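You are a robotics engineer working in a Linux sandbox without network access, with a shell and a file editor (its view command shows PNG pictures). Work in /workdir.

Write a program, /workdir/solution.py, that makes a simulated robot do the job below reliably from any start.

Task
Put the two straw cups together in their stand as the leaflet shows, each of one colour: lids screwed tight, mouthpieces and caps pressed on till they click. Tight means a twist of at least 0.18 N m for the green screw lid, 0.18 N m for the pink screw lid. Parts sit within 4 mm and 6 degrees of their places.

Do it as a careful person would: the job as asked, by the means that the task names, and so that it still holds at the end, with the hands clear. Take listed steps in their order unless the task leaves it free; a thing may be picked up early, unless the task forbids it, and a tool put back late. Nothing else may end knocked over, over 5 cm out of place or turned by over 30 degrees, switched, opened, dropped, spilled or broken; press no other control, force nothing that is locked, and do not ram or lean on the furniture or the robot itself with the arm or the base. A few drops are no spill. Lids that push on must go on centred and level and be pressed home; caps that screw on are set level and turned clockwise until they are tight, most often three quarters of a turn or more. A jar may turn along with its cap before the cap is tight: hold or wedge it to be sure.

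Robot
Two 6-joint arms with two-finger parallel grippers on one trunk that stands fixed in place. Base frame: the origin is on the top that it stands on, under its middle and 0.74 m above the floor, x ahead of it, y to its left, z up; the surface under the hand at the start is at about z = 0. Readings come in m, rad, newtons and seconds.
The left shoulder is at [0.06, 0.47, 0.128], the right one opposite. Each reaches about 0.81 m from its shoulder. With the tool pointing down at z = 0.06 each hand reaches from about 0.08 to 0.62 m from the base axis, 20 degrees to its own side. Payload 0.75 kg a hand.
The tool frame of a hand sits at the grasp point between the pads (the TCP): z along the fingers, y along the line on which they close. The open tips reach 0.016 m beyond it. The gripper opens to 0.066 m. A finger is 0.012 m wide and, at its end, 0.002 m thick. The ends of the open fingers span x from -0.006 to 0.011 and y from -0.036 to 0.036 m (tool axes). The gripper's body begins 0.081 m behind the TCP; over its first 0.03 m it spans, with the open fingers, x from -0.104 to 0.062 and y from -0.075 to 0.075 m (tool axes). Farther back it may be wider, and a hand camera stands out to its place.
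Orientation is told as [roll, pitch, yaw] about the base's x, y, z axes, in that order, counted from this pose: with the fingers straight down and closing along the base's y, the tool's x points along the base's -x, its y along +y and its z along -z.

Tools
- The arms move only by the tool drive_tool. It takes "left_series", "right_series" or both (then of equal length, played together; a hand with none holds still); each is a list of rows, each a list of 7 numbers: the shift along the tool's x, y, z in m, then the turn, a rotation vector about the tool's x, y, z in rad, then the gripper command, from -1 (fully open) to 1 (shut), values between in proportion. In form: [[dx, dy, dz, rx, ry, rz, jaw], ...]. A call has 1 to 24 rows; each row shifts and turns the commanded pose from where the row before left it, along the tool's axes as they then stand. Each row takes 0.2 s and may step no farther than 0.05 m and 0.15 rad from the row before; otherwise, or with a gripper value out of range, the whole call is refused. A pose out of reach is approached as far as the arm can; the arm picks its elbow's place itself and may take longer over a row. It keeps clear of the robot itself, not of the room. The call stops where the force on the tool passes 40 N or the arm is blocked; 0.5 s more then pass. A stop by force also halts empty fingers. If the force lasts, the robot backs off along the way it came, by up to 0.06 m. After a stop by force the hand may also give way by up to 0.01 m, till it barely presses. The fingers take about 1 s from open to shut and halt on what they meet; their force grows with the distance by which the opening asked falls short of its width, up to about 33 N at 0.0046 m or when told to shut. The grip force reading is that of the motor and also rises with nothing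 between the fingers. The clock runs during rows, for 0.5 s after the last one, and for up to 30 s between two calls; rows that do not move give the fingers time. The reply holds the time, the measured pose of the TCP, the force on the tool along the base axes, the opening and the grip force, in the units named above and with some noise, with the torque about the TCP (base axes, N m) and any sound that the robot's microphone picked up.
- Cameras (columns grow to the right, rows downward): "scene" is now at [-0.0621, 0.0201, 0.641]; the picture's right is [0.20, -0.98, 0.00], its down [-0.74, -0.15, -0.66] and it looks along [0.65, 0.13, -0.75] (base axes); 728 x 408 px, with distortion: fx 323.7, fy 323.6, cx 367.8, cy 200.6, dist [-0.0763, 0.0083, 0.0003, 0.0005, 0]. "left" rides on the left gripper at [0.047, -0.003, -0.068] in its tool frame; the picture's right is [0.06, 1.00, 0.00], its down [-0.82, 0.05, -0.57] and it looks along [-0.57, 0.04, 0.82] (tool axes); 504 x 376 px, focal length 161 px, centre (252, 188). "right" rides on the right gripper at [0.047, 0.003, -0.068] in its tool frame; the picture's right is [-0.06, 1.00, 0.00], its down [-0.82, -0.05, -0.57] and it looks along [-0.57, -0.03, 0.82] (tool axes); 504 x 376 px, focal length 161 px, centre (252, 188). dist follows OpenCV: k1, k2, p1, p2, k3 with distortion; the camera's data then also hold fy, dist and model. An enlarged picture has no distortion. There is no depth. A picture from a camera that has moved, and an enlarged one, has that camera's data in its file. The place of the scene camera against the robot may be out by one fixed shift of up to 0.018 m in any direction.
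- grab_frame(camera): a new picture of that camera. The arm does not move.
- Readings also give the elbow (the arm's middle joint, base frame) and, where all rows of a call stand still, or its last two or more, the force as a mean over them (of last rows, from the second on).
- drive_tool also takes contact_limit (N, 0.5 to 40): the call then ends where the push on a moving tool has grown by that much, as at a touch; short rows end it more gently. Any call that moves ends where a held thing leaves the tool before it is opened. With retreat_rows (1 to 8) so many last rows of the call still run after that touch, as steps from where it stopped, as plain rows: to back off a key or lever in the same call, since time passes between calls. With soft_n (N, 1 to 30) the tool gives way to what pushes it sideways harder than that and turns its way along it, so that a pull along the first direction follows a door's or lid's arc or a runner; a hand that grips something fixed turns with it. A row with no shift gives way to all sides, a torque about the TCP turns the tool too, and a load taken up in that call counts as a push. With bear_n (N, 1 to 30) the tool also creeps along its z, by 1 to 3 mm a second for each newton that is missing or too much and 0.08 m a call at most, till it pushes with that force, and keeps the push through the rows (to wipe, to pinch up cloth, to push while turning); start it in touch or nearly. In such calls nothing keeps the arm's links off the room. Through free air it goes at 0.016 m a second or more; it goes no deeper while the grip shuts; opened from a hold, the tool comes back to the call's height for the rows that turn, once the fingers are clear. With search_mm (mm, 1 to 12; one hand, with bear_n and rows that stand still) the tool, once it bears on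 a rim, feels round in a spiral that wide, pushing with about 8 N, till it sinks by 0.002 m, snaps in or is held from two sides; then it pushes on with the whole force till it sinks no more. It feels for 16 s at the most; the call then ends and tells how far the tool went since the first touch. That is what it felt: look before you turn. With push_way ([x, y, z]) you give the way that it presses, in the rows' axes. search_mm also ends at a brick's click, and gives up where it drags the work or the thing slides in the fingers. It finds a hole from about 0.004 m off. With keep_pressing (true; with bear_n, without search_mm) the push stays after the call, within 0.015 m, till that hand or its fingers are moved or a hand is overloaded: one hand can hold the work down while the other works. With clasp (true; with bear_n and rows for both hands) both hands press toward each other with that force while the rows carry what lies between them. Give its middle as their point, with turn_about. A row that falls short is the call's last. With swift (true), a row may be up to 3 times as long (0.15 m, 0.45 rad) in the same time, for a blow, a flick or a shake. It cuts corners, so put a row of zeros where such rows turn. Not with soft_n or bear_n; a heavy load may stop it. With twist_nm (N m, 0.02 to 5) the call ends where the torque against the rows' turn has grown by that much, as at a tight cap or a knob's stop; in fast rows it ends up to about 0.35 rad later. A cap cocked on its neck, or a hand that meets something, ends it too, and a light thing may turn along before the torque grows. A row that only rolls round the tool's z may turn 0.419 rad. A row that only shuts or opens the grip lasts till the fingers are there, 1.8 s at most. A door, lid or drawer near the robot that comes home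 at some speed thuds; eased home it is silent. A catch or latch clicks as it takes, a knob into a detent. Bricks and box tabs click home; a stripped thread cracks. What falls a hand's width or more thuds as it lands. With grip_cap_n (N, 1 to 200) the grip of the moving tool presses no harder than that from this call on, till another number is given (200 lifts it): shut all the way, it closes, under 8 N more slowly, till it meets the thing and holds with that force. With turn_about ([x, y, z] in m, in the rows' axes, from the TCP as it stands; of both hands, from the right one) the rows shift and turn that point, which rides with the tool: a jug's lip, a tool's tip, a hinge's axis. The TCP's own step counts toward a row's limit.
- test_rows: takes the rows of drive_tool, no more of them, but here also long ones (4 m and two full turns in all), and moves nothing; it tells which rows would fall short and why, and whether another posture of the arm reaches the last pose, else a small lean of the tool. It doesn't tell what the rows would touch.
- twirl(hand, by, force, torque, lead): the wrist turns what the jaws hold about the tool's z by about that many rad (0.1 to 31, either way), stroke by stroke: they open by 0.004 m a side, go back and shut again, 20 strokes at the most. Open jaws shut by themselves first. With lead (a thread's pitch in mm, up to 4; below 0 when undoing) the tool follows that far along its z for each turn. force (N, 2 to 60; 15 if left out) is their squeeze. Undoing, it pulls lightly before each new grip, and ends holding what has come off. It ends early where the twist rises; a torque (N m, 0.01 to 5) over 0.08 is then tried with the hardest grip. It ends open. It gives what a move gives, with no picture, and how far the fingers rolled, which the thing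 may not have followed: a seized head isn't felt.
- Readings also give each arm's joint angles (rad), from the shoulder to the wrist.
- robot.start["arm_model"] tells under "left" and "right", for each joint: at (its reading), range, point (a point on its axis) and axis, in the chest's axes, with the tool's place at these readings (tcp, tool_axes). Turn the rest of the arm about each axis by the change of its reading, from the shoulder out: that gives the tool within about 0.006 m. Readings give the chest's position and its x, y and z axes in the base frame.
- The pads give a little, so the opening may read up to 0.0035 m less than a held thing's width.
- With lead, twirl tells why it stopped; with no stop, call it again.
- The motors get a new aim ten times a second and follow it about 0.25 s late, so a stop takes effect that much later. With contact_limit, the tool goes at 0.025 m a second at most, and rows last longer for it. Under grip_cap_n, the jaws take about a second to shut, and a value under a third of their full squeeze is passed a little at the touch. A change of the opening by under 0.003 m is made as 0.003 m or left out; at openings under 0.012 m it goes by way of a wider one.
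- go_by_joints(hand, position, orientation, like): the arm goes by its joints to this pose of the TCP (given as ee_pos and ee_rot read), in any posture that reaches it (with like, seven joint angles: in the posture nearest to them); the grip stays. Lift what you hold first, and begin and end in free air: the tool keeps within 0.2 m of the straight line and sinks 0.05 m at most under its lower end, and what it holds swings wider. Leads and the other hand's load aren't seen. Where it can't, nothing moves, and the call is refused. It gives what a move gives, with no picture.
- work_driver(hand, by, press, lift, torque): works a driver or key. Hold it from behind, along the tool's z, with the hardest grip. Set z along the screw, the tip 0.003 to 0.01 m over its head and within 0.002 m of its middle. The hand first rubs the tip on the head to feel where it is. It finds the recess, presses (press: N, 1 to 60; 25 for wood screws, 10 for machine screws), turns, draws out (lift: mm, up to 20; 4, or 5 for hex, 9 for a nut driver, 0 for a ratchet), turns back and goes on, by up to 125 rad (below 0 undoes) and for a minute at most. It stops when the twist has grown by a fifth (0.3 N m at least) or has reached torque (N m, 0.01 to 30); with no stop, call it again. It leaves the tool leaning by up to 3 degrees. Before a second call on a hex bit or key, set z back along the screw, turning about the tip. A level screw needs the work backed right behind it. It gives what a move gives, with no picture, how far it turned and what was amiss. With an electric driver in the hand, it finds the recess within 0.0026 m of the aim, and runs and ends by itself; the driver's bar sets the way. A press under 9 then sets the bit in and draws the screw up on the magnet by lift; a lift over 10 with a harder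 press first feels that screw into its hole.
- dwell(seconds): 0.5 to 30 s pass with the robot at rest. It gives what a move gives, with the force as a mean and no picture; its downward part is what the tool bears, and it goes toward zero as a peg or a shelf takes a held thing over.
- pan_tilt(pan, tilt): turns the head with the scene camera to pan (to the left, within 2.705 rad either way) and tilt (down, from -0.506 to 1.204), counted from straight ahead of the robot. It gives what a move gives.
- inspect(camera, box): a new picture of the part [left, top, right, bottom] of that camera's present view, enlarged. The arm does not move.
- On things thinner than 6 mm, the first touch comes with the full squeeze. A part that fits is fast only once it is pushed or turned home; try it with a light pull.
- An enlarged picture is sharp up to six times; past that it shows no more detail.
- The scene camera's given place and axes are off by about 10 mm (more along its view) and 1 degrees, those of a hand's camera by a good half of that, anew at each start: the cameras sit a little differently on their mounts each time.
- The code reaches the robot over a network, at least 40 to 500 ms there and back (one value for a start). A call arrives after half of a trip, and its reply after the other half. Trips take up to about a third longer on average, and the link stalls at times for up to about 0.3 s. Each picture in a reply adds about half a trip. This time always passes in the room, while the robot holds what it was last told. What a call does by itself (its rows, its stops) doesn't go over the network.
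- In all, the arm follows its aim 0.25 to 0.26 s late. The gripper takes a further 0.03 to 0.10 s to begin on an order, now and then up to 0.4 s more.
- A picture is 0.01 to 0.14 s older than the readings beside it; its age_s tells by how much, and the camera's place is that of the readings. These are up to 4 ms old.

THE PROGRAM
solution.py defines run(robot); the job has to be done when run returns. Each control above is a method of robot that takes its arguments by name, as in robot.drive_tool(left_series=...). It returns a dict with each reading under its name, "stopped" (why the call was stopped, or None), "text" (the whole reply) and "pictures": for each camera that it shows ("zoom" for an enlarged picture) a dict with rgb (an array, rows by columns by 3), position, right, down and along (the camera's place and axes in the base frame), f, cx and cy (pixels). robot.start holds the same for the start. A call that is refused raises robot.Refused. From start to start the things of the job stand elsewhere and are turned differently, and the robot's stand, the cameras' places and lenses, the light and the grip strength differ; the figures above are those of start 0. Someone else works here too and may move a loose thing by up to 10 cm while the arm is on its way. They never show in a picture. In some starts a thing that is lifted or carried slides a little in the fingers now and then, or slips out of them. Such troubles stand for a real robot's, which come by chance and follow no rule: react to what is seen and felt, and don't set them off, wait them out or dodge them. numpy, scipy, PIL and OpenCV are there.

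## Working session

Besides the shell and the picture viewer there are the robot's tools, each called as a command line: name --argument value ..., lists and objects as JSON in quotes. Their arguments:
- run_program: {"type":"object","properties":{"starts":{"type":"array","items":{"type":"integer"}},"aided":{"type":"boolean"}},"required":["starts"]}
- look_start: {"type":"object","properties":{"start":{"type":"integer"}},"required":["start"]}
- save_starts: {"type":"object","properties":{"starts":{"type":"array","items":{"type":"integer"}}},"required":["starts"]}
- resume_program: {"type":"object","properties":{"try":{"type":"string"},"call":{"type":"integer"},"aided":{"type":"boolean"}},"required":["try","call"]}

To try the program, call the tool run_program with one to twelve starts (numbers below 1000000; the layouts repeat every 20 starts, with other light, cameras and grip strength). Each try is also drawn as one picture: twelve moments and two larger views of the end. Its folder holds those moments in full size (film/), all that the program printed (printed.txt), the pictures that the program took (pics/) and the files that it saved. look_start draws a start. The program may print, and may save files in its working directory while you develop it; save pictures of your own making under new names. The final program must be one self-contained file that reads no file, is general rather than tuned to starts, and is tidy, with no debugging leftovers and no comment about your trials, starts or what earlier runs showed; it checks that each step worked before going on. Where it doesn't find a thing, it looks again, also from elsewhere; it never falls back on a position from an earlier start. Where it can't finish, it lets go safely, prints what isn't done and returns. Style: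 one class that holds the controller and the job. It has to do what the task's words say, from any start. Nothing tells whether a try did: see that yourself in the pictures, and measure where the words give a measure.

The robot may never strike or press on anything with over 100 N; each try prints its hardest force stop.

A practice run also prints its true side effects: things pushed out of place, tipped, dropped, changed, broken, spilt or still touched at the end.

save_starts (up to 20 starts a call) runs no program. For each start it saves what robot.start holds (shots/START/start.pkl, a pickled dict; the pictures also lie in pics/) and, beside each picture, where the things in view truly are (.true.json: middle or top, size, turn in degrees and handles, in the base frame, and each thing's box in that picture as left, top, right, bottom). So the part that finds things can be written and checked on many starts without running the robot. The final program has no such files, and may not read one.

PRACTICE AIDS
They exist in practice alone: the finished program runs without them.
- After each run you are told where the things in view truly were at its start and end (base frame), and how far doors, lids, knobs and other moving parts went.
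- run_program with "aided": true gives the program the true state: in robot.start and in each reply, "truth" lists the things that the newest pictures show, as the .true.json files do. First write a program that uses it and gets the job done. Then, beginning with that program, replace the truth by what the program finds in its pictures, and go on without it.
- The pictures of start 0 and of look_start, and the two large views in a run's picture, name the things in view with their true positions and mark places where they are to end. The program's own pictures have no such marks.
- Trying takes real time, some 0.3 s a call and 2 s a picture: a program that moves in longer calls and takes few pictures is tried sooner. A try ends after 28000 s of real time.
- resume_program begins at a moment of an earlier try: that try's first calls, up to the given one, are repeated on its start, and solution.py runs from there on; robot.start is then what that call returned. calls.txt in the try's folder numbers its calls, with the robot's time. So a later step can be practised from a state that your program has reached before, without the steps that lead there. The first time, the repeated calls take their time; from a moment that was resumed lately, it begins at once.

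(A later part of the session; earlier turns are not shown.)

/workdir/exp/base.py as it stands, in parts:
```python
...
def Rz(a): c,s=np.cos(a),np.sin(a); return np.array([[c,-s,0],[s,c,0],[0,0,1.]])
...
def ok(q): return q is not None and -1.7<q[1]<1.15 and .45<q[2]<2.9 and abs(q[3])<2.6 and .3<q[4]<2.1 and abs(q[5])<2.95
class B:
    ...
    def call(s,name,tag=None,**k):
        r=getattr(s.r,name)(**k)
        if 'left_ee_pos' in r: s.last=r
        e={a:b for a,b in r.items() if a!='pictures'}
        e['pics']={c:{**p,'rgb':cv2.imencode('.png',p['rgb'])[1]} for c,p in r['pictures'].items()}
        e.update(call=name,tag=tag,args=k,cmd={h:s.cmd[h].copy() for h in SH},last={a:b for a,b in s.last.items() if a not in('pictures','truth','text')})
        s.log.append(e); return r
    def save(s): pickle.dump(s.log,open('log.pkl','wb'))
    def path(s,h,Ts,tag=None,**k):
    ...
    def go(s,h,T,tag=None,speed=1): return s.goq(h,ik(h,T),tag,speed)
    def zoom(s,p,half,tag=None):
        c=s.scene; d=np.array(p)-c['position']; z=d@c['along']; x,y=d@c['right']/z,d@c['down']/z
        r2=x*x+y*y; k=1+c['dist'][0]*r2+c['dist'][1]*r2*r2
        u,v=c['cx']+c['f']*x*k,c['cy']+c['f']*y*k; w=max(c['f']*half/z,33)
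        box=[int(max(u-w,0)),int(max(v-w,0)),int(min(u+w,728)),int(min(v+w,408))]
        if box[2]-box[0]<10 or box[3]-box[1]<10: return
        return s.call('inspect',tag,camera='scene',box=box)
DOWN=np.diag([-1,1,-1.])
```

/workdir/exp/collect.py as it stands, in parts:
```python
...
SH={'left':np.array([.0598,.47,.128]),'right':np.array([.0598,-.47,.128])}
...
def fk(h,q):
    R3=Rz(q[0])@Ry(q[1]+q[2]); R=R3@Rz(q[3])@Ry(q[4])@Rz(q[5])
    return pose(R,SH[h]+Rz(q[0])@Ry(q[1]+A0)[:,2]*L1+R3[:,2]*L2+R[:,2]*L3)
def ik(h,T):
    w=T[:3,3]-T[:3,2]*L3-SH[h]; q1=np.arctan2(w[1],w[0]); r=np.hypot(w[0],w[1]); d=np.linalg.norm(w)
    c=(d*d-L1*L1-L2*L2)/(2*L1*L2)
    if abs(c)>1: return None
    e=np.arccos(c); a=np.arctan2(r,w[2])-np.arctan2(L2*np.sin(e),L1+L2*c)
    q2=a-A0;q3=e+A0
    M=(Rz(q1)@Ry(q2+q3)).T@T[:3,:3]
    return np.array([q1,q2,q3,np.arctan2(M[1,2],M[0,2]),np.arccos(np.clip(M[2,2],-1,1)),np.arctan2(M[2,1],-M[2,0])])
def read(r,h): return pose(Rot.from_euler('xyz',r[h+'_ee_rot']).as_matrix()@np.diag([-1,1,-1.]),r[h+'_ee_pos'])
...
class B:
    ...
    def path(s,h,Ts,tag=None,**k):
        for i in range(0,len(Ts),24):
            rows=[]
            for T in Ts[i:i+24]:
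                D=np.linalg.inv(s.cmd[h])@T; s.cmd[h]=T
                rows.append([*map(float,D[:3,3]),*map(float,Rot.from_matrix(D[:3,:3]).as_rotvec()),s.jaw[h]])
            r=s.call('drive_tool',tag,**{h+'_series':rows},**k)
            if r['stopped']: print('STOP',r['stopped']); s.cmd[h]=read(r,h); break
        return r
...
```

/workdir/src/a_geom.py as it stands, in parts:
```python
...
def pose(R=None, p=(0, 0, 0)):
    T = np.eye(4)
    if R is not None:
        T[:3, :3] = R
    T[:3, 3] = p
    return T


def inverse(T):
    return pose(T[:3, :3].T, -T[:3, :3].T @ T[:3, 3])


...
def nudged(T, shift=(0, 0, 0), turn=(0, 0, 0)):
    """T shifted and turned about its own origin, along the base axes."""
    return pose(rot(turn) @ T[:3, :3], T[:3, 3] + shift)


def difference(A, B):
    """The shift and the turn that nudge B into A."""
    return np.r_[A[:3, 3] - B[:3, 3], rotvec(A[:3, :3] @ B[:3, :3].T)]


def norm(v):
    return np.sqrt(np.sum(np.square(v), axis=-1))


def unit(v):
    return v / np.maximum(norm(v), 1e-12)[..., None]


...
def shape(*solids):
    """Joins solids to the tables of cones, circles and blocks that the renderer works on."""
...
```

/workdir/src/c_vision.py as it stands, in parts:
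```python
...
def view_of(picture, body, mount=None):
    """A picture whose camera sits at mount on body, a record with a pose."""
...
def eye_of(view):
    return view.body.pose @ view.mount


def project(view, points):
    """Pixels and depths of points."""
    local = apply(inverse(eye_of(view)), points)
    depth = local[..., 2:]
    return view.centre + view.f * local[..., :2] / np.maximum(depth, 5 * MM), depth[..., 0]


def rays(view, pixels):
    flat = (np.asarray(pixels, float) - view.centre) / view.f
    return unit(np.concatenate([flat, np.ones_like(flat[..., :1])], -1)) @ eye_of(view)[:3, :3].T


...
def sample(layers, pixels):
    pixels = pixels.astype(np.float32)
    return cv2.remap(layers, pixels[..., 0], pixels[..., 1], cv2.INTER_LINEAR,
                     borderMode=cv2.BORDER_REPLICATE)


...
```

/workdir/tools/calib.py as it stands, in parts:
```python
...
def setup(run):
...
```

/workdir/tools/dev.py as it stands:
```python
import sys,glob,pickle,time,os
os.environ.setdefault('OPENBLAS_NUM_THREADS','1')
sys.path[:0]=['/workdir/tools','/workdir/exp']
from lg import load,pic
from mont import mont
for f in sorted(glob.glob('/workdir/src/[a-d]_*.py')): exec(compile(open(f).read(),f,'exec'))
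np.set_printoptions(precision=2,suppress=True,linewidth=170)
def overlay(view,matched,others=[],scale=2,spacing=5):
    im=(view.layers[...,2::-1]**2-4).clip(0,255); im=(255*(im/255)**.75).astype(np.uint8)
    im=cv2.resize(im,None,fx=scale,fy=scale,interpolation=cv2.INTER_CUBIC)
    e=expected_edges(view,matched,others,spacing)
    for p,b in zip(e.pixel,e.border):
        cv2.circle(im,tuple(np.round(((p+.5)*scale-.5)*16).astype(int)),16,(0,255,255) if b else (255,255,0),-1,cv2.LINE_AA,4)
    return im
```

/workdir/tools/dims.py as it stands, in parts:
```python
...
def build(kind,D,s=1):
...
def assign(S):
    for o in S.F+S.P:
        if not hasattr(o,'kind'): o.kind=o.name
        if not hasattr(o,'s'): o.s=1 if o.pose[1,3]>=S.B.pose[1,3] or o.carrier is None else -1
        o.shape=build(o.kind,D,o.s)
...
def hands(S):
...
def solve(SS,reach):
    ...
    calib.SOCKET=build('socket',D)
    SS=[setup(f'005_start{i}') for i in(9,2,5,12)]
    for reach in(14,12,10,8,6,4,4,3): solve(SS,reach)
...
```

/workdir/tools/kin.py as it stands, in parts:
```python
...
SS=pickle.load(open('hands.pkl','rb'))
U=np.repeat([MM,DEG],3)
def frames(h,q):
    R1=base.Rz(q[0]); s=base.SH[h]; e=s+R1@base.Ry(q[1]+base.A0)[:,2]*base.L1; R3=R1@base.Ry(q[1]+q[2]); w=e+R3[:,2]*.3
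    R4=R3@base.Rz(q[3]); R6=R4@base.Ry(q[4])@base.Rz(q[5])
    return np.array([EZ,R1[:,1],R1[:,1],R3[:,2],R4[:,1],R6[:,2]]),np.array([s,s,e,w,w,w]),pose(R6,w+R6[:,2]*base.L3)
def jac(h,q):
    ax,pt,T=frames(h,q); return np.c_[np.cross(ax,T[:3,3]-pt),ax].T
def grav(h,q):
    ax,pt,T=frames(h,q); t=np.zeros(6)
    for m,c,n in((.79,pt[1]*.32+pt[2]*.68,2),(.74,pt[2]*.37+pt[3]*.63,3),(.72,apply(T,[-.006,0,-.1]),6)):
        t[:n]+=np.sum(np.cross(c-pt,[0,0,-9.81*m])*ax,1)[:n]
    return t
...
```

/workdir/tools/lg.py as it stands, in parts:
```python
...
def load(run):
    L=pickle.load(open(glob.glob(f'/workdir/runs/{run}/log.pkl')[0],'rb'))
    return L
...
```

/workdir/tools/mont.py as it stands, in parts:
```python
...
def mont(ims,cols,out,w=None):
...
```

```bash
cd /workdir/tools; cat > kin2.py <<'E'
from kin import *
data=[]
for k,S in enumerate(SS):
    for h in('left','right'):
        H=[x for x in S['H'] if x['h']==h]
        Ms=[inverse(x['T'])@x['cam'] for x in H]; d=np.array([difference(m,Ms[0]) for m in Ms]); M=nudged(Ms[0],*d.mean(0).reshape(2,3))
        rows=[]
        for x in H:
            T=x['cam']@inverse(M); q=base.ik(h,T); y=difference(x['true']@inverse(M),T)/U; J=jac(h,q)*DEG/U[:,None]; g=grav(h,q); ax,pt,_=frames(h,q); R=T[:3,:3]
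            lag=base.ik(h,x['cmd'])-q
            def turn(a,p): return np.r_[np.cross(a,T[:3,3]-p),a]*DEG/U
            def sh(a): return np.r_[a,0,0,0]
            F=dict(off=J*2,base=np.array([sh(a)*1 for a in np.eye(3)]).T,mount=np.array([sh(a)*4 for a in R.T]+[turn(a,x['cam'][:3,3])*.6 for a in R.T]).T,
              wristbend=np.array([turn(a,pt[5])*2 for a in R.T[:2]]).T,
              tilt=np.array([turn(a,pt[0])*.5 for a in(EX,EY)]).T,comp=J*g*[0,.2,.3,2,2,2],play=J*np.tanh(g/.03)*[0,0,0,1,1,1]*.5,dirn=J*np.tanh(lag/.002)*.3,gain=J*q*1,
              sincos=np.c_[J*np.sin(q),J*np.cos(q)]*1,sin2=np.c_[J*np.sin(2*q),J*np.cos(2*q)]*.5,sin3=np.c_[J*np.sin(3*q),J*np.cos(3*q)]*.3,
              links=np.array([sh(unit(pt[2]-pt[1]))*2,sh(ax[3])*2,sh(ax[1])*2,sh(ax[4])*2]).T,
              skew=np.array([turn(unit(pt[2]-pt[1]),pt[2]),turn(np.cross(ax[0],ax[1]),pt[0]),turn(np.cross(ax[2],ax[3]),pt[2]),turn(np.cross(ax[3],ax[4]),pt[3]),turn(np.cross(ax[4],ax[5]),pt[3])]).T*1)
            rows.append((y,F,q))
        data.append(rows)
W=np.array([1,1,1,4,4,4])/.4
def test(keys,show=False):
    out=[]
    for rows in data:
        A=np.vstack([np.hstack([F[k] for k in keys])*W[:,None] for y,F,q in rows]); y=np.concatenate([y*W for y,F,q in rows])
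        p=np.linalg.solve(A.T@A+np.eye(A.shape[1]),A.T@y); r=(y-A@p).reshape(-1,6)/W; out.append(r)
        if show:
            i=0
            for k in keys:
                n=rows[0][1][k].shape[1]; print(k,p[i:i+n].round(1),end=' '); i+=n
            print()
    return np.sqrt((np.vstack(out)**2).mean(0))
if __name__=='__main__':
  keys=['off','mount']; print(test(keys))
  for it in range(5):
    c=sorted((norm(test(keys+[k])*W),k) for k in data[0][0][1] if k not in keys); print([(k,round(float(v),1)) for v,k in c[:5]]); keys.append(c[0][1]); print(keys,test(keys))
  test(keys[:5],True)
E
python3 kin2.py
```

```text
[0.91 0.83 1.06 0.16 0.19 0.13]
[('base', 2.8), ('links', 3.6), ('sincos', 3.9), ('sin2', 3.9), ('sin3', 4.0)]
['off', 'mount', 'base'] [0.52 0.47 0.46 0.1  0.13 0.08]
[('tilt', 2.4), ('sincos', 2.5), ('sin2', 2.5), ('sin3', 2.5), ('gain', 2.5)]
['off', 'mount', 'base', 'tilt'] [0.51 0.38 0.35 0.09 0.12 0.06]
[('sincos', 2.3), ('sin2', 2.3), ('sin3', 2.3), ('gain', 2.3), ('comp', 2.3)]
['off', 'mount', 'base', 'tilt', 'sincos'] [0.48 0.35 0.32 0.08 0.11 0.07]
[('sin3', 2.2), ('skew', 2.2), ('comp', 2.2), ('sin2', 2.2), ('links', 2.2)]
['off', 'mount', 'base', 'tilt', 'sincos', 'sin3'] [0.46 0.33 0.31 0.08 0.11 0.06]
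[('skew', 2.1), ('comp', 2.1), ('links', 2.1), ('dirn', 2.2), ('play', 2.2)]
['off', 'mount', 'base', 'tilt', 'sincos', 'sin3', 'skew'] [0.44 0.32 0.31 0.08 0.1  0.06]
off [ 0.1 -0.1  0.2 -1.  -1.1  1.7] mount [ 2.1  0.4 -1.5  0.8 -0.7  0.4] base [-6.6  2.8  0.8] tilt [-0.  -0.8] sincos [-0.1  0.3 -0.1 -0.1 -0.1  0.1  0.4  0.2 -0.1 -0.3  0.   0. ] 
off [-0.4  0.1  0.1  0.5 -0.3 -0.3] mount [ 1.3 -0.6 -0.5 -0.4  0.2  0. ] base [-1.1 -1.3  0.6] tilt [-0.2 -0.1] sincos [ 0.4 -0.   0.2  0.1 -0.2 -0.   0.3 -0.5 -0.   0.  -0.1 -0. ] 
off [ 0.3 -0.4 -0.1 -0.8  0.8  0.6] mount [-1.5 -0.8 -0.4  0.7  0.   0.3] base [3.3 0.7 1.2] tilt [-0.6  0.5] sincos [ 0.2  0.3 -0.1 -0.2 -0.1  0.   0.1  0.6 -0.   0.1  0.1  0. ] 
off [-0.1  0.  -0.1 -0.2  1.  -1. ] mount [ 0.8  0.  -1.2 -0.4 -0.6 -0.3] base [4.8 0.6 1.3] tilt [0.9 0.5] sincos [ 0.3  0.1  0.1 -0.3 -0.2  0.   0.1  0.1  0.  -0.3  0.1  0. ] 
off [-0.3  0.1  0.   1.1 -0.4  0.3] mount [-2.1 -0.8  0.5  0.  -0.3  0.2] base [-1.8 -2.8  1.3] tilt [ 0.2 -0.5] sincos [ 0.   0.1 -0.  -0.1  0.   0.   0.2 -0.1 -0.1 -0.2  0.1  0. ] 
off [ 0.1 -0.3  0.2 -0.5 -0.4 -0.3] mount [ 0.5 -0.6  0.8 -0.8 -0.1 -0. ] base [-1.3  1.5 -0.9] tilt [-1.   0.5] sincos [ 0.1  0.   0.1  0.  -0.1 -0.  -0.2 -0.4  0.   0.2 -0.1 -0. ] 
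off [-0.1 -0.3 -0.1  0.4 -1.   1.5] mount [ 0.4  1.1 -1.7 -0.9 -0.1  0.3] base [-6.9  2.4  2.3] tilt [-0.4  0.4] sincos [ 0.3  0.2  0.  -0.3  0.  -0.  -0.1  0.6 -0.1 -0.2  0.2  0. ] 
off [ 0.1 -0.   0.1  0.6 -0.  -0.6] mount [-1.1 -0.2 -0.6 -0.7 -0.4 -0.2] base [ 0.5 -0.2  0.5] tilt [ 0.6 -0.2] sincos [-0.3  0.2  0.1 -0.1 -0.1  0.  -0.4 -0.2 -0.1 -0.2 -0.1 -0. ] 
```

```bash
cd /workdir/tools
cat > kin3.py <<'E'
from kin import *
src=open('kin2.py').read().replace("T=x['cam']@inverse(M); q","T=x['T']; q").split("if __name__")[0]; exec(src); print('ee based',test(['off','mount','base','tilt','sincos']))
for i in(9,2,5,12):
    L=load(f'005_start{i}')
    for h in('left','right'):
        lag=[];tau=[];dq=[];prev=None;G=[]
        for e in L:
            if e['call']=='drive_tool' and h+'_series' in e['args']:
                qc=base.ik(h,e['cmd'][h])
                if np.abs(np.array(e['args'][h+'_series'])[-1,:6]).max()>1e-9: continue
                q=base.ik(h,base.read(e,h))
                if prev is not None: lag.append(qc-q); tau.append(jac(h,q).T@np.r_[e.get(h+'_mean force',e[h+'_contact_force']),e[h+'_torque']]); dq.append(qc-prev); G.append(grav(h,q))
                prev=qc
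        lag,tau,dq,G=map(np.array,(lag,tau,dq,G)); o=[]
        for j in range(6):
            k=abs(dq[:,j])>.025; A=np.c_[np.sign(dq[k,j]),np.ones(k.sum())]; p=np.linalg.lstsq(A,lag[k,j],rcond=None)[0]; t=np.linalg.lstsq(A,tau[k,j],rcond=None)[0]
            o.append('%4.1f%+4.1f~%3.1f t%5.2f%+.2f|'%(*p*1e3,(lag[k,j]-A@p).std()*1e3,*-t))
        print(i,h[0],*o)
E
python3 kin3.py
cat > fing.py <<'E'
from kin2 import *
ims=[]
for k,i in enumerate((9,2,5,12)):
    L=load(f'005_start{i}')
    for j,h in enumerate(('left','right')):
        rows=data[2*k+j]; keys=['off','mount','base','tilt']
        A=np.vstack([np.hstack([F[k]*(4 if k=='base' else 1) for k in keys])*W[:,None] for y,F,q in rows]); y=np.concatenate([y*W for y,F,q in rows])
        p=np.linalg.solve(A.T@A+np.eye(A.shape[1]),A.T@y); print(i,h,p[6:9]*4,p[9:12]*.6)
        if (k,j) in((0,0),(3,1)):
            es=[e for e in L if e['tag']==('fing',h)]
            for e in (es[0],es[1]):
                im=pic(e)['rgb'][...,::-1]; im=(255*(im/255)**.5).astype(np.uint8)[140:,0:260]; im=cv2.resize(im,None,fx=3,fy=3,interpolation=cv2.INTER_CUBIC); ims.append(im); print(e['last'][h+'_finger_gap'])
mont(ims[:2],2,'../pics/a.png')
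E
python3 fing.py
```

```text
ee based [0.49 0.34 0.32 0.09 0.12 0.07]
9 l  1.1+1.1~3.7 t-0.02-0.02|  9.1-5.6~7.6 t 0.47-0.10|  3.6+4.3~9.7 t 0.97+0.01|  1.7-5.9~4.3 t 0.05+0.01|  2.6-2.9~6.5 t 0.19+0.11|  1.5+0.2~5.7 t 0.01+0.00|
9 r  0.6+1.2~6.1 t 0.01+0.07|  8.9-0.3~6.1 t 0.30-0.18|  6.0-5.9~6.0 t 1.18-0.11|  3.4-2.9~10.2 t 0.10-0.02|  2.2+1.9~4.5 t-0.29-0.11|  0.8+7.0~11.9 t 0.01+0.01|
2 l -0.5-3.6~6.1 t-0.06-0.01|  9.5-2.2~5.8 t 0.38-0.04|  5.8-1.6~5.1 t 1.08+0.08|  2.5-0.5~6.5 t-0.00+0.02|  4.1-0.5~3.5 t 0.05+0.19|  1.0-3.9~6.6 t 0.01-0.00|
2 r -0.9+2.4~5.5 t-0.05+0.06|  9.1-1.6~6.1 t 0.38-0.28|  5.9-1.8~8.3 t 1.21-0.08|  3.4+1.4~6.9 t 0.11+0.00|  4.5-1.1~5.5 t 0.10-0.07|  1.7+3.0~7.1 t 0.03+0.01|
5 l -0.1-2.0~4.3 t-0.04+0.01| 10.2-6.7~6.0 t 0.37-0.16|  3.4+4.4~6.2 t 1.03+0.03|  2.0-2.2~4.9 t 0.02+0.01|  1.6-3.8~4.6 t-0.14+0.14|  1.5-1.8~4.2 t-0.00-0.00|
5 r -0.9+0.5~5.8 t 0.11-0.06| 10.7-0.5~6.7 t 0.46-0.31|  5.7-2.8~8.5 t 1.41-0.02|  3.4+0.9~5.8 t 0.04+0.01|  4.1-0.6~5.0 t-0.10+0.03|  2.7+2.8~6.3 t 0.02-0.00|
12 l  0.8+1.6~4.8 t-0.06+0.03|  9.5-3.9~6.0 t 0.45-0.07|  6.6-4.4~5.9 t 1.09+0.16|  1.5-11.9~7.8 t 0.06+0.02|  3.7+1.1~4.8 t 0.01+0.23|  1.4+2.8~10.0 t 0.01+0.01|
12 r -0.3+4.6~6.7 t-0.03+0.07|  9.1+2.5~5.3 t 0.44-0.38|  5.3-7.7~5.7 t 1.41-0.13|  3.6-3.0~7.5 t 0.12+0.02|  3.3+1.5~4.0 t-0.03-0.26|  2.5+6.0~8.8 t 0.02-0.00|
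9 left [ 8.56  1.86 -6.7 ] [ 0.47 -0.42  0.26]
0.0659
0.0329
9 right [ 5.04 -2.43 -1.6 ] [-0.21  0.1   0.  ]
2 left [-5.93 -3.27 -2.4 ] [ 0.41 -0.01  0.18]
2 right [ 3.38  0.17 -5.37] [-0.28 -0.45 -0.17]
5 left [-8.29 -3.03  1.43] [ 0.   -0.23  0.12]
5 right [ 2.09 -2.3   3.23] [-0.47  0.01 -0.01]
12 left [ 1.71  4.53 -7.58] [-0.54 -0.16  0.2 ]
12 right [-4.54 -0.68 -2.77] [-0.44 -0.21 -0.1 ]
0.0659
0.033
```

View /workdir/pics/a.png

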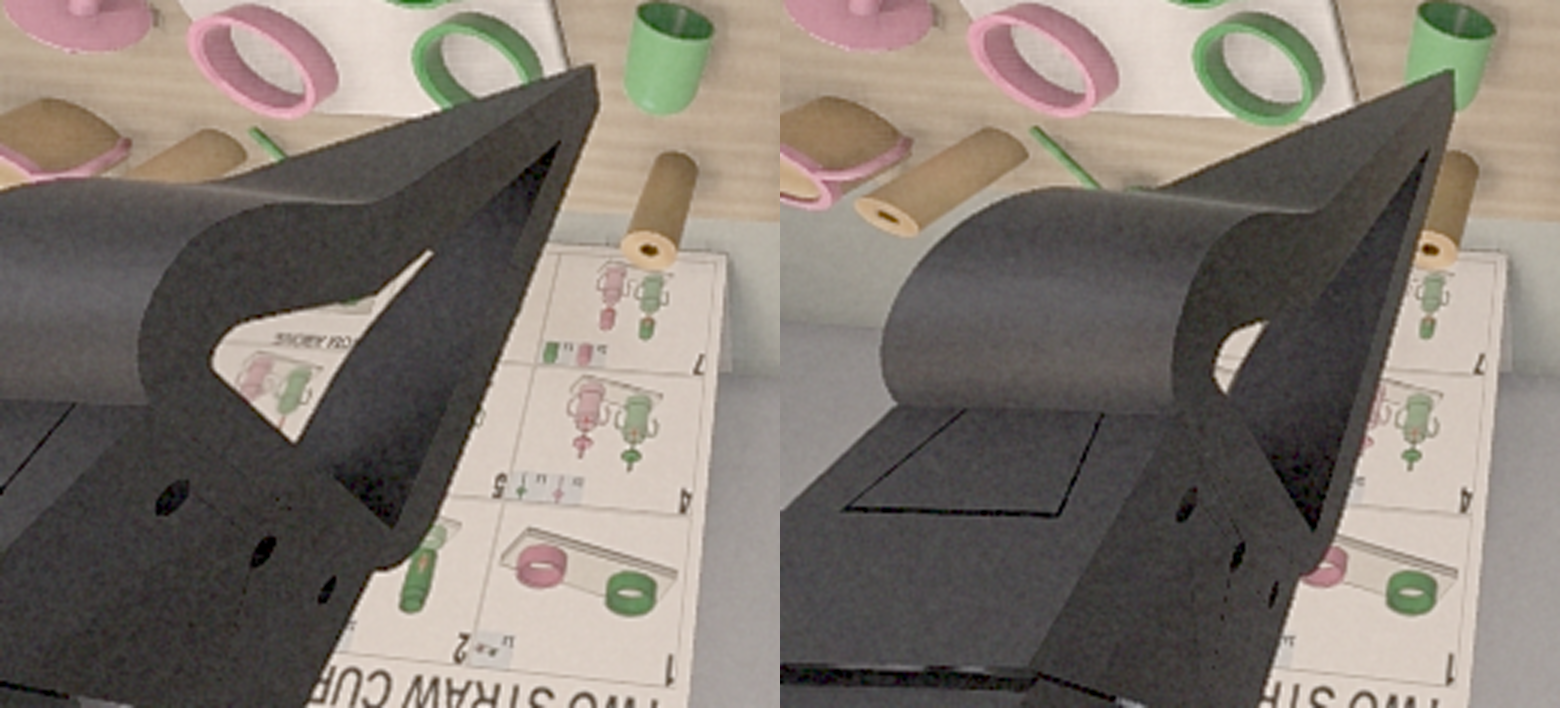

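```bash
cd /workdir/tools; cat > kin3.py <<'E'
from kin import *
for i in(9,2,5,12):
    L=load(f'005_start{i}')
    for h in('left','right'):
        A=[];y=[];prev=None;tau=[]
        for e in L:
            if e['call']=='drive_tool' and h+'_series' in e['args']:
                qc=base.ik(h,e['cmd'][h])
                if np.abs(np.array(e['args'][h+'_series'])[-1,:6]).max()>1e-9: continue
                q=base.ik(h,base.read(e,h)); Ji=np.linalg.inv(jac(h,q)); p=e['cmd'][h][:3,3]
                E=np.eye(6);E[:3,3:]=np.cross(np.eye(3),p).T
                if prev is not None and abs(qc-prev).max()>.01:
                    A.append(np.c_[np.diag(np.tanh((qc-prev)/.01)),Ji@E]); y.append((qc-q)*1e3); tau.append(-jac(h,q).T@np.r_[e.get(h+'_mean force',e[h+'_contact_force']),e[h+'_torque']])
                prev=qc
        A=np.vstack(A);y=np.concatenate(y);p=np.linalg.lstsq(A,y,rcond=None)[0]; lag=(y-A[:,6:]@p[6:]).reshape(-1,6); tau=np.array(tau)
        print(i,h[0],p[:6].round(1),p[9:].round(0),(y-A@p).reshape(-1,6).std(0).round(1),'K',((lag*tau).sum(0)/(lag*lag).sum(0)*1e3).round(0))
E
python3 kin3.py
cat > fing.py <<'E'
from kin2 import *
CAL={}
for k,i in enumerate((9,2,5,12)):
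    L=load(f'005_start{i}')
    for j,h in enumerate(('left','right')):
        H=[x for x in SS[k]['H'] if x['h']==h]; M0=inverse(H[0]['T'])@H[0]['cam']
        def model(p,T): return pose(rot(np.r_[p[15:17],0]*DEG),base.SH[h]+p[6:9]*MM)@pose(p=-base.SH[h])@base.fk(h,base.ik(h,T)+p[:6]*DEG)
        def res(p): 
            M=nudged(M0,p[9:12]*MM,p[12:15]*DEG)
            return np.r_[np.ravel([difference(model(p,x['T']),x['true']@inverse(M))/U*W for x in H]),p/np.r_[[2]*6,[4]*3,[5]*3,[.5]*5]]
        p=least_squares(lambda p:res(p-10),np.full(17,10.),diff_step=1e-4).x-10; M=nudged(M0,p[9:12]*MM,p[12:15]*DEG)
        CAL[i,h]=dict(M=M,cam=SS[k]['cam'],fing=[(pic(e),e['last'][h+'_finger_gap']) for e in L if e['tag'] in(('fing',h),('fingz',h))],
            grip=[(list(e['pics'].values())[0],model(p,base.read(e['last'],h)),base.ik(h,base.read(e['last'],h))+p[:6]*DEG) for e in L if e['tag']==('grip',h)])
        P,gap=CAL[i,h]['fing'][1]; v=view_of(P,Record(pose=pose()),M)
        g=cv2.GaussianBlur(P['rgb'].max(2),(0,0),1); out=[]
        for s in(-1,1):
            def onplane(px):
                r=rays(v,px); return (M[:3,3]+r*((s*gap/2-M[1,3])/r[...,1:2]))/MM
            def edge(a,b):
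                t=np.linspace(0,1,200)[:,None]; X=np.array(a)*(1-t)+np.array(b)*t; px=project(v,np.c_[X[:,0]*MM,0*t+s*gap/2,X[:,1]*MM])[0]
                pr=sample(v.layers,px[None])[0,:,:3].sum(1); return X[np.argmax(pr[10:]-pr[:-10])+5]
            out+=[edge((3,10),(3,22))[1],edge((2,10),(-10,10))[0],edge((0,0),(-14,0))[0]]
        print(i,h,p[9:12],np.array(out))
        if (i,h)==(9,'left'):
            s=-1; P,gap=CAL[i,h]['fing'][0]; v=view_of(P,Record(pose=pose()),M)
            px=lambda a:(np.array(a)+.5)/3-.5+[0,140]
            print(onplane(px([(595,65),(599,103),(418,545),(372,570),(385,203),(260,205),(170,262),(140,350),(150,405),(305,700),(560,142),(395,525),(210,360)]))[:,[0,2]].round(1).tolist())
            for a,b in[((225,177),(385,187)),((585,65),(664,70)),((0,403),(120,405)),((295,442),(495,480)),((40,185),(190,208))]:
                r1,r2=rays(v,px(a)),rays(v,px(b)); t=np.linalg.lstsq(np.c_[r1,-r2],[0,-.0165,0],rcond=None)[0]; print((M[:3,3]+r1*t[0]+[0,.033,0])/MM)
pickle.dump(CAL,open('cal.pkl','wb'))
E
python3 fing.py
```

```text
9 l [0.8 9.8 4.8 1.9 2.3 2. ] [ 1.  5. -2.] [3.8 5.2 5.  3.9 4.2 4.5] K [ 6. 45. 69.  5. 27.  1.]
9 r [1.1 8.3 5.6 4.  1.5 1.7] [-5.  4. -2.] [5.4 7.  6.3 5.7 4.9 8.8] K [ -4.  24.  97.   5. -32.   1.]
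2 l [0.1 9.1 5.9 3.  3.8 2.2] [ 6.  5. -2.] [4.5 6.3 4.2 4.2 3.2 5.1] K [ -4.  27. 113.   1. -22.   1.]
2 r [-0.4  9.   6.8  3.6  4.7  1.7] [-6.  5.  2.] [4.  5.5 6.6 6.1 5.2 6.2] K [-16.  39.  75.  10.  21.   1.]
5 l [-0.3 10.7  4.3  2.6  2.1  1.8] [ 3.  4. -2.] [4.2 5.9 4.3 4.1 3.3 4.4] K [ -1.  35. 111.   5. -14.   0.]
5 r [-0.3 10.7  6.9  3.5  3.8  2.9] [-9.  5. -1.] [4.1 5.8 6.  4.7 4.1 5. ] K [12. 45. 85.  4. 15.  2.]
12 l [ 0.5 10.4  6.5  1.9  4.1  1.6] [-3. 10. -1.] [4.2 5.4 5.3 5.1 4.7 6.9] K [  4.  34.  92.   5. -14.   2.]
12 r [0.2 8.  6.3 3.1 3.6 2.8] [-10.   1.   3.] [4.5 5.8 5.4 6.1 3.8 6.9] K [ 2. 61. 93.  5. 65.  2.]
9 left [ 9.42  1.67 -6.93] [15.85 -1.68 -2.95 16.33 -2.52 -4.22]
[[8.6, 16.1], [0.1, 15.1], [-9.4, -58.6], [-3.2, -62.1], [24.5, -43.3], [32.0, -51.7], [32.8, -57.2], [29.9, -60.7], [26.9, -62.1], [-2.9, -69.9], [5.4, -7.1], [-3.2, -58.7], [26.1, -59.1]]
[ 20.2  -22.41 -36.26]
[ 8.18 -2.26 16.75]
[-21.19 -73.01 -41.01]
[ 12.42  -2.38 -57.98]
[ 17.39 -43.71 -35.87]
9 right [ 4.64 -2.68 -1.52] [16.39 -3.01 -4.64 16.45 -2.22 -3.66]
2 left [-6.1  -3.59 -2.65] [15.97 -1.98 -3.52 16.51 -2.82 -4.85]
2 right [ 3.71  0.62 -5.2 ] [16.39 -2.76 -4.36 16.87 -2.52 -4.01]
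5 left [-8.68 -2.75  1.08] [15.91 -8.43 -4.01 16.21 -2.7  -4.78]
5 right [ 2.3  -2.2   3.38] [16.21 -2.76 -4.29 16.09 -2.1  -3.8 ]
12 left [ 2.78  4.46 -7.63] [16.99 -2.64 -4.57 16.99 -1.92 -9.5 ]
12 right [-4.91 -0.98 -2.32] [17.12 -3.07 -4.99 15.85 -4.87 -4.01]
```

```bash
cd /workdir/tools; cat > kin3.py <<'E'
from kin import *
Ls={i:load(f'005_start{i}') for i in(9,5)}
for mode in('persist','measaxes','reset'):
  for i,L in Ls.items():
    s=pickle.load(open(f'../shots/{i}/start.pkl','rb'))
    for h in('left','right'):
        A=[];y=[];tau=[];C=base.read(s,h);M=C.copy()
        for e in L:
            if e['call']=='drive_tool' and h+'_series' in e['args']:
                D=pose()
                for r in e['args'][h+'_series']: D=D@pose(rot(r[3:6]),r[:3])
                prev=base.ik(h,C)
                if mode=='persist' or np.allclose(D,pose()): C=C@D
                elif mode=='reset': C=M@D
                else: C=nudged(C,*difference(M@D,M).reshape(2,3))
                M=base.read(e,h); qc=base.ik(h,C)
                if np.abs(np.array(e['args'][h+'_series'])[-1,:6]).max()>1e-9 or qc is None or prev is None: continue
                q=base.ik(h,M)
                if abs(qc-prev).max()>.01:
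                    A.append(np.diag(np.tanh((qc-prev)/.01))); y.append((qc-q)*1e3)
                    if mode=='persist' and i==9 and h=='right' and len(y)<22: print(len(e['args'][h+'_series']),qc-prev,y[-1].round(0),(-jac(h,q).T@np.r_[e.get(h+'_mean force',e[h+'_contact_force']),e[h+'_torque']]).round(1))
        A=np.vstack(A);y=np.concatenate(y);p=np.linalg.lstsq(A,y,rcond=None)[0]
        print(mode,i,h[0],p[:6].round(1),(y-A@p).reshape(-1,6).std(0).round(1))
E
python3 kin3.py
```

```text
persist 9 l [1.1 8.9 4.  1.5 2.1 1.5] [3.6 7.4 8.8 5.6 6.  5.7]
3 [ 0.    0.01 -0.1   0.    0.1   0.  ] [  1.   7. -15.  -3.   6.   1.] [-0.  -0.4 -1.4  0.  -0.7 -0. ]
14 [-1.27 -0.55  0.49 -0.    0.04 -1.27] [  9. -15.   1. -13.   4.  11.] [ 0.1  0.1  1.5  0.1  1.  -0. ]
10 [ 1.17  0.23  0.05  0.   -0.29  1.17] [ 0. 13. -5. -5.  4.  1.] [ 0.   0.6  0.6 -0.1 -0.1 -0. ]
5 [ 0.03  0.18 -0.27  0.38  0.01 -0.11] [ 7.  4. -2.  5. -6.  4.] [-0.2 -0.2 -1.5  0.3 -0.8  0. ]
3 [ 0.04 -0.03 -0.03  0.06  0.06  0.06] [  2. -16.  -8.   3.   1.   6.] [ 0.  -1.1 -0.7  0.3  0.2 -0. ]
5 [-0.04  0.03  0.03 -0.06 -0.06 -0.06] [ 2.  9. -3. -1.  2.  3.] [-0.1  0.6  0.4 -0.2 -0.   0. ]
3 [-0.04  0.03  0.03 -0.06 -0.06 -0.06] [ 5. 11. -3. -7. -3.  8.] [-0.1  0.8  0.7 -0.3 -0.  -0. ]
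5 [ 0.04 -0.03 -0.03  0.06  0.06  0.06] [  5. -12. -11.   4.   3.   9.] [ 0.1 -1.1 -0.6  0.3  0.3  0.1]
6 [ 0.23  0.04  0.17  0.29 -0.33 -0.4 ] [-2.  3.  2. 10.  2. -1.] [-0.2  0.8  0.6 -0.2 -0.1  0. ]
7 [-0.04  0.2  -0.38 -0.48  0.5  -0.25] [-3.  8. -5.  3. -1. -6.] [-0.2 -0.2 -1.7 -0.  -1.  -0. ]
6 [-0.02 -0.12  0.1  -0.22 -0.1   0.35] [ -1. -15.   6.  -0.  -4.   5.] [-0.   0.   1.9 -0.   1.3  0. ]
5 [-0.29 -0.31  0.35  0.13 -0.16 -0.34] [-0. -8. -2. -3.  0.  6.] [ 0.   0.1  1.6 -0.   1.   0. ]
5 [ 0.09  0.2  -0.18 -0.11 -0.22 -0.22] [  3.  12. -22.  -6.   8.   3.] [ 0.1 -0.5 -1.8 -0.  -1.2 -0. ]
3 [ 0.04 -0.03 -0.03  0.06  0.06  0.06] [ -2.  -7. -21.   4.   7.   7.] [-0.1 -1.4 -0.8  0.   0.1  0. ]
5 [-0.04  0.03  0.03 -0.06 -0.06 -0.06] [-1.  8. -2. -9. -0. -1.] [ 0.   0.7  0.5 -0.  -0.  -0. ]
3 [-0.04  0.03  0.03 -0.06 -0.06 -0.06] [-2.  7. -1. -6. -0. -0.] [-0.   0.9  0.6 -0.   0.1 -0. ]
5 [ 0.04 -0.03 -0.03  0.06  0.06  0.06] [  8. -13. -10.  -2.   0.  16.] [-0.1 -1.4 -0.7  0.   0.2  0. ]
7 [ 0.38  0.49 -0.55 -0.43  0.6   0.26] [-2.  7. -5. -2.  0. 10.] [ 0.5 -0.4 -1.7 -0.3 -1.3  0. ]
6 [-0.18  0.12 -0.45  0.38  0.1  -0.11] [ -2.  14. -23.   9.  12.  -2.] [ 0.3 -1.  -2.3  0.1 -2.   0. ]
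7 [ 0.04 -0.24  0.48  0.43 -0.33  0.49] [  1. -30.  18.   8.  -9.  -2.] [ 0.8  0.   2.3  0.   2.  -0. ]
9 [ 0.07 -0.53  0.74 -0.42 -0.6   0.7 ] [ 1. -8. -4. -2.  1.  4.] [ 0.1 -0.2  1.5  0.   0.9 -0. ]
persist 9 r [0.7 9.  5.9 3.3 1.6 0. ] [ 5.9  6.1  6.  10.   5.  11.8]
persist 5 l [ 0.2 10.4  4.   2.   1.8  1.9] [4.  6.6 6.2 5.5 4.4 4.2]
persist 5 r [-0.9 10.8  5.5  3.4  4.   2.3] [5.7 6.3 8.5 7.4 5.  6.3]
measaxes 9 l [-1.7  6.7  3.7  1.2  3.1  0.7] [10.3 11.4 24.8 18.8 23.2 18.4]
measaxes 9 r [ 1.  10.   7.7  2.8  0.9 -0.7] [ 7.7  8.2 10.  16.1  9.5 14.2]
measaxes 5 l [ 1.  10.   4.2  2.   5.7 -0.6] [ 6.1 10.3 28.1 10.  21.4 14.5]
measaxes 5 r [-1.6 14.2 15.2  4.2  7.9 -2.9] [10.3 15.3 28.5 18.6 24.9 29.7]
reset 9 l [-1.4 11.3  4.4  1.1  1.8  1.4] [ 5.9 11.6  9.8  7.5  5.3  7.7]
reset 9 r [0.4 9.7 4.9 2.2 0.6 2.2] [ 6.  11.5 12.5  9.9  7.9 12.2]
reset 5 l [-2.6 11.2  3.5  2.   2.4  1.8] [ 5.5 12.1  6.7  7.4  5.1  7.7]
reset 5 r [-0.8 10.3  3.8  4.3  3.2  1.7] [ 5.4 12.9 11.4  7.1  8.3  6.3]
```

```bash
cd /workdir
cat exp/base.py - > solution.py <<'E'
def run(robot):
    b=B(robot); rng=np.random.default_rng(1)
    try:
        for h,sg in(('left',1),('right',-1)):
            T=b.cmd[h].copy();T[2,3]=max(T[2,3],.25)
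            if ok(ik(h,T)): b.go(h,T)
            b.go(h,pose(DOWN,[.28,sg*.56,.28]))
        b.call('pan_tilt',pan=0.05,tilt=1.0); r=b.call('grab_frame','full',camera='scene'); b.scene=r['pictures']['scene']
        truth={t['name']:t for t in r['truth']}
        for x in (100,280,460):
            for y in (100,220): b.call('inspect','tile',camera='scene',box=[x-20,y-10,x+210,y+120])
        for n,t in truth.items():
            if n.split()[0] in('green','pink'): b.zoom(t['centre'],.065,n)
        h='left'; b.go(h,pose(Rz(.5)@DOWN,[.33,.07,.15])); q0=ik(h,b.cmd[h]); d=np.zeros(6)
        for i in range(4): b.path(h,[fk(h,q0)],'step')
        for j in range(6):
            for s in [1]*6+[-1]*12+[1]*6:
                d[j]+=s*(.001 if j==0 else .003); b.path(h,[fk(h,q0+d)],'step')
        for i in range(70):
            d=d*.9+rng.normal(size=6)*[.003,.007,.007,.01,.01,.01]; b.path(h,[fk(h,q0+d)],'rand'); b.call('grab_frame',('cal',h),camera=h)
    finally: b.save()
E
```

```text
(no output)
```

run_program --starts '[9,11]' --aided true

```text
start 9: the program ran to its end; ended at 282 s after 313 calls; force stops 0; side effects: none; picture: runs/006_start9/film.png
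truly, at the start (base frame, m): green cup middle [0.267, 0.104, 0.055], turned 98.0 degrees; green handle ring middle [0.546, 0.335, 0.018], turned -38.0 degrees; green valve straw middle [0.465, -0.099, 0.027], turned 139.0 degrees; pink cup middle [0.143, -0.047, 0.028], turned -93.0 degrees; pink handle ring middle [0.438, -0.285, 0.039], turned -90.0 degrees; pink valve straw middle [0.338, -0.177, 0.027], turned -159.0 degrees; green screw lid middle [0.25, 0.248, 0.023], turned -68.0 degrees; green mouthpiece middle [0.201, -0.197, 0.008], turned 136.0 degrees; green dust cap middle [0.348, 0.183, 0.031], turned -108.0 degrees; pink screw lid middle [0.275, -0.29, 0.023], turned -90.0 degrees; pink mouthpiece middle [0.525, -0.18, 0.008], turned -147.0 degrees; pink dust cap middle [0.263, -0.388, 0.022], turned -179.0 degrees; white cup stand middle [0.36, 0.0, 0.024], turned -90.0 degrees; straw cup board middle [0.36, 0.0, 0.044], turned -90.0 degrees; straw cup leaflet middle [0.635, 0.0, 0.133], turned -90.0 degrees
truly, at the end (base frame, m): green cup middle [0.267, 0.104, 0.055], turned 98.0 degrees; green handle ring middle [0.546, 0.335, 0.018], turned -38.0 degrees; green valve straw middle [0.465, -0.099, 0.027], turned 139.0 degrees; pink cup middle [0.143, -0.047, 0.028], turned -93.0 degrees; pink handle ring middle [0.438, -0.285, 0.039], turned -90.0 degrees; pink valve straw middle [0.338, -0.177, 0.027], turned -159.0 degrees; green screw lid middle [0.25, 0.248, 0.023], turned -68.0 degrees; green mouthpiece middle [0.201, -0.197, 0.008], turned 136.0 degrees; green dust cap middle [0.348, 0.183, 0.031], turned -108.0 degrees; pink screw lid middle [0.275, -0.29, 0.023], turned -90.0 degrees; pink mouthpiece middle [0.525, -0.18, 0.008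], turned -147.0 degrees; pink dust cap middle [0.263, -0.388, 0.022], turned -179.0 degrees; white cup stand middle [0.36, 0.0, 0.024], turned -90.0 degrees; straw cup board middle [0.36, 0.0, 0.044], turned -90.0 degrees; straw cup leaflet middle [0.635, 0.0, 0.133], turned -90.0 degrees

start 11: the program ran to its end; ended at 221 s after 313 calls; force stops 0; side effects: none; picture: runs/006_start11/film.png
truly, at the start (base frame, m): green cup middle [0.26, 0.138, 0.055], turned -4.0 degrees; green handle ring middle [0.532, 0.299, 0.024], turned -80.0 degrees; green valve straw middle [0.198, 0.012, 0.057], turned -4.0 degrees; pink cup middle [0.103, -0.044, 0.046], turned 116.0 degrees; pink handle ring middle [0.438, -0.285, 0.039], turned -90.0 degrees; pink valve straw middle [0.452, -0.053, 0.027], turned 43.0 degrees; green screw lid middle [0.381, 0.336, 0.023], turned -78.0 degrees; green mouthpiece middle [0.181, 0.189, 0.008], turned -66.0 degrees; green dust cap middle [0.456, 0.118, 0.031], turned 37.0 degrees; pink screw lid middle [0.275, -0.29, 0.023], turned -90.0 degrees; pink mouthpiece middle [0.19, 0.258, 0.008], turned 0.0 degrees; pink dust cap middle [0.191, -0.257, 0.022], turned -30.0 degrees; white cup stand middle [0.36, 0.0, 0.024], turned -90.0 degrees; straw cup board middle [0.36, 0.0, 0.044], turned -90.0 degrees; straw cup leaflet middle [0.641, -0.006, 0.133], turned -89.0 degrees; yellow t-shirt middle [0.335, 0.618, 0.032], its own corners (two of the hem, then the upper outer ends) [[0.34, 0.539, 0.001], [0.332, 0.611, 0.001], [0.434, 0.667, 0.001], [0.259, 0.563, 0.001]], the middle of its top edge [0.358, 0.702, 0.005], 21% lying open
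truly, at the end (base frame, m): green cup middle [0.366, 0.181, 0.038], turned -63.0 degrees; green handle ring middle [0.532, 0.299, 0.024], turned -80.0 degrees; green valve straw middle [0.198, 0.012, 0.057], turned -4.0 degrees; pink cup middle [0.103, -0.044, 0.046], turned 116.0 degrees; pink handle ring middle [0.438, -0.285, 0.039], turned -90.0 degrees; pink valve straw middle [0.457, -0.049, 0.027], turned 42.0 degrees; green screw lid middle [0.381, 0.336, 0.023], turned -78.0 degrees; green mouthpiece middle [0.181, 0.189, 0.008], turned -66.0 degrees; green dust cap middle [0.455, 0.121, 0.031], turned 126.0 degrees; pink screw lid middle [0.275, -0.29, 0.023], turned -90.0 degrees; pink mouthpiece middle [0.19, 0.258, 0.008], turned 0.0 degrees; pink dust cap middle [0.191, -0.257, 0.022], turned -30.0 degrees; white cup stand middle [0.36, 0.0, 0.024], turned -90.0 degrees; straw cup board middle [0.36, 0.0, 0.044], turned -90.0 degrees; straw cup leaflet middle [0.641, -0.006, 0.133], turned -89.0 degrees
```

```bash
cd /workdir/tools; cat > plot.py <<'E'
import cv2,numpy as np
def plot(ys,w=900,h=180,title=''):
    im=np.full((h,w,3),255,np.uint8); lo=min(np.min(y) for y in ys); hi=max(np.max(y) for y in ys)
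    for y,c in zip(ys,[(0,0,0),(0,0,255),(255,0,0),(0,160,0)]):
        p=np.c_[np.linspace(5,w-5,len(y)),h-5-(np.array(y)-lo)/(hi-lo+1e-9)*(h-10)]; cv2.polylines(im,[(p*16).astype(np.int32)],False,c,1,cv2.LINE_AA,4)
    cv2.putText(im,f'{title} {lo:.1f}..{hi:.1f}',(5,14),0,.45,(0,0,0)); im[-1]=0; return im
E
cat > kin4.py <<'E'
from kin import *
from plot import plot
import dims,calib
for k in calib.SHAPES: calib.SHAPES[k]=dims.build(k,dims.D)
S=calib.setup('006_start9'); dims.assign(S); dims.hands(S); L=S.L; h='left'
ims=[]
E=[[e for e in L if e['tag']==t] for t in('step','rand')]
C=[np.array([base.ik(h,e['cmd'][h]) for e in es]) for es in E]; Q=[np.array([base.ik(h,base.read(e,h)) for e in es]) for es in E]; Jr=[np.array([np.delete(e['left_joint angles'],2)*[-1,1,1,-1,1,-1] for e in es]) for es in E]
M=pickle.load(open('cal.pkl','rb'))[9,h]['M']
Tq=np.array([base.ik(h,eye_of(x.v)@inverse(M)) for x in S.H]); Tq+=(Q[1]-Tq).mean(0)
for j in range(6):
    for k in(0,1): ims.append(plot([(a[:,j]-C[0][0,j])*1e3 for a in [C[k],Q[k],Jr[k]]+([Tq] if k else [])],title=f'q{j+1}'))
mont(ims,2,'../pics/a.png')
M0=inverse(S.H[0].T)@S.H[0].cam
for name,Ts in(('ee',[x.T for x in S.H]),('cam',[x.cam@inverse(M0) for x in S.H]),('joints',[base.fk(h,q) for q in Jr[1]])):
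    print(name,np.std([difference(eye_of(x.v)@inverse(M),T)/U for x,T in zip(S.H,Ts)],0))
E
python3 kin4.py
```

```text
006_start9 cam [-12.08  -5.4   -2.5    0.33   0.45   0.22]
hand match [0.8  0.81 0.81 0.82 0.83 0.83 0.83 0.83 0.83 0.83 0.84 0.84 0.84 0.84 0.85 0.85 0.85 0.86]
ee [0.27 0.21 0.42 0.11 0.1  0.08]
cam [0.16 0.15 0.24 0.09 0.07 0.07]
joints [0.35 0.28 0.47 0.12 0.1  0.09]
```

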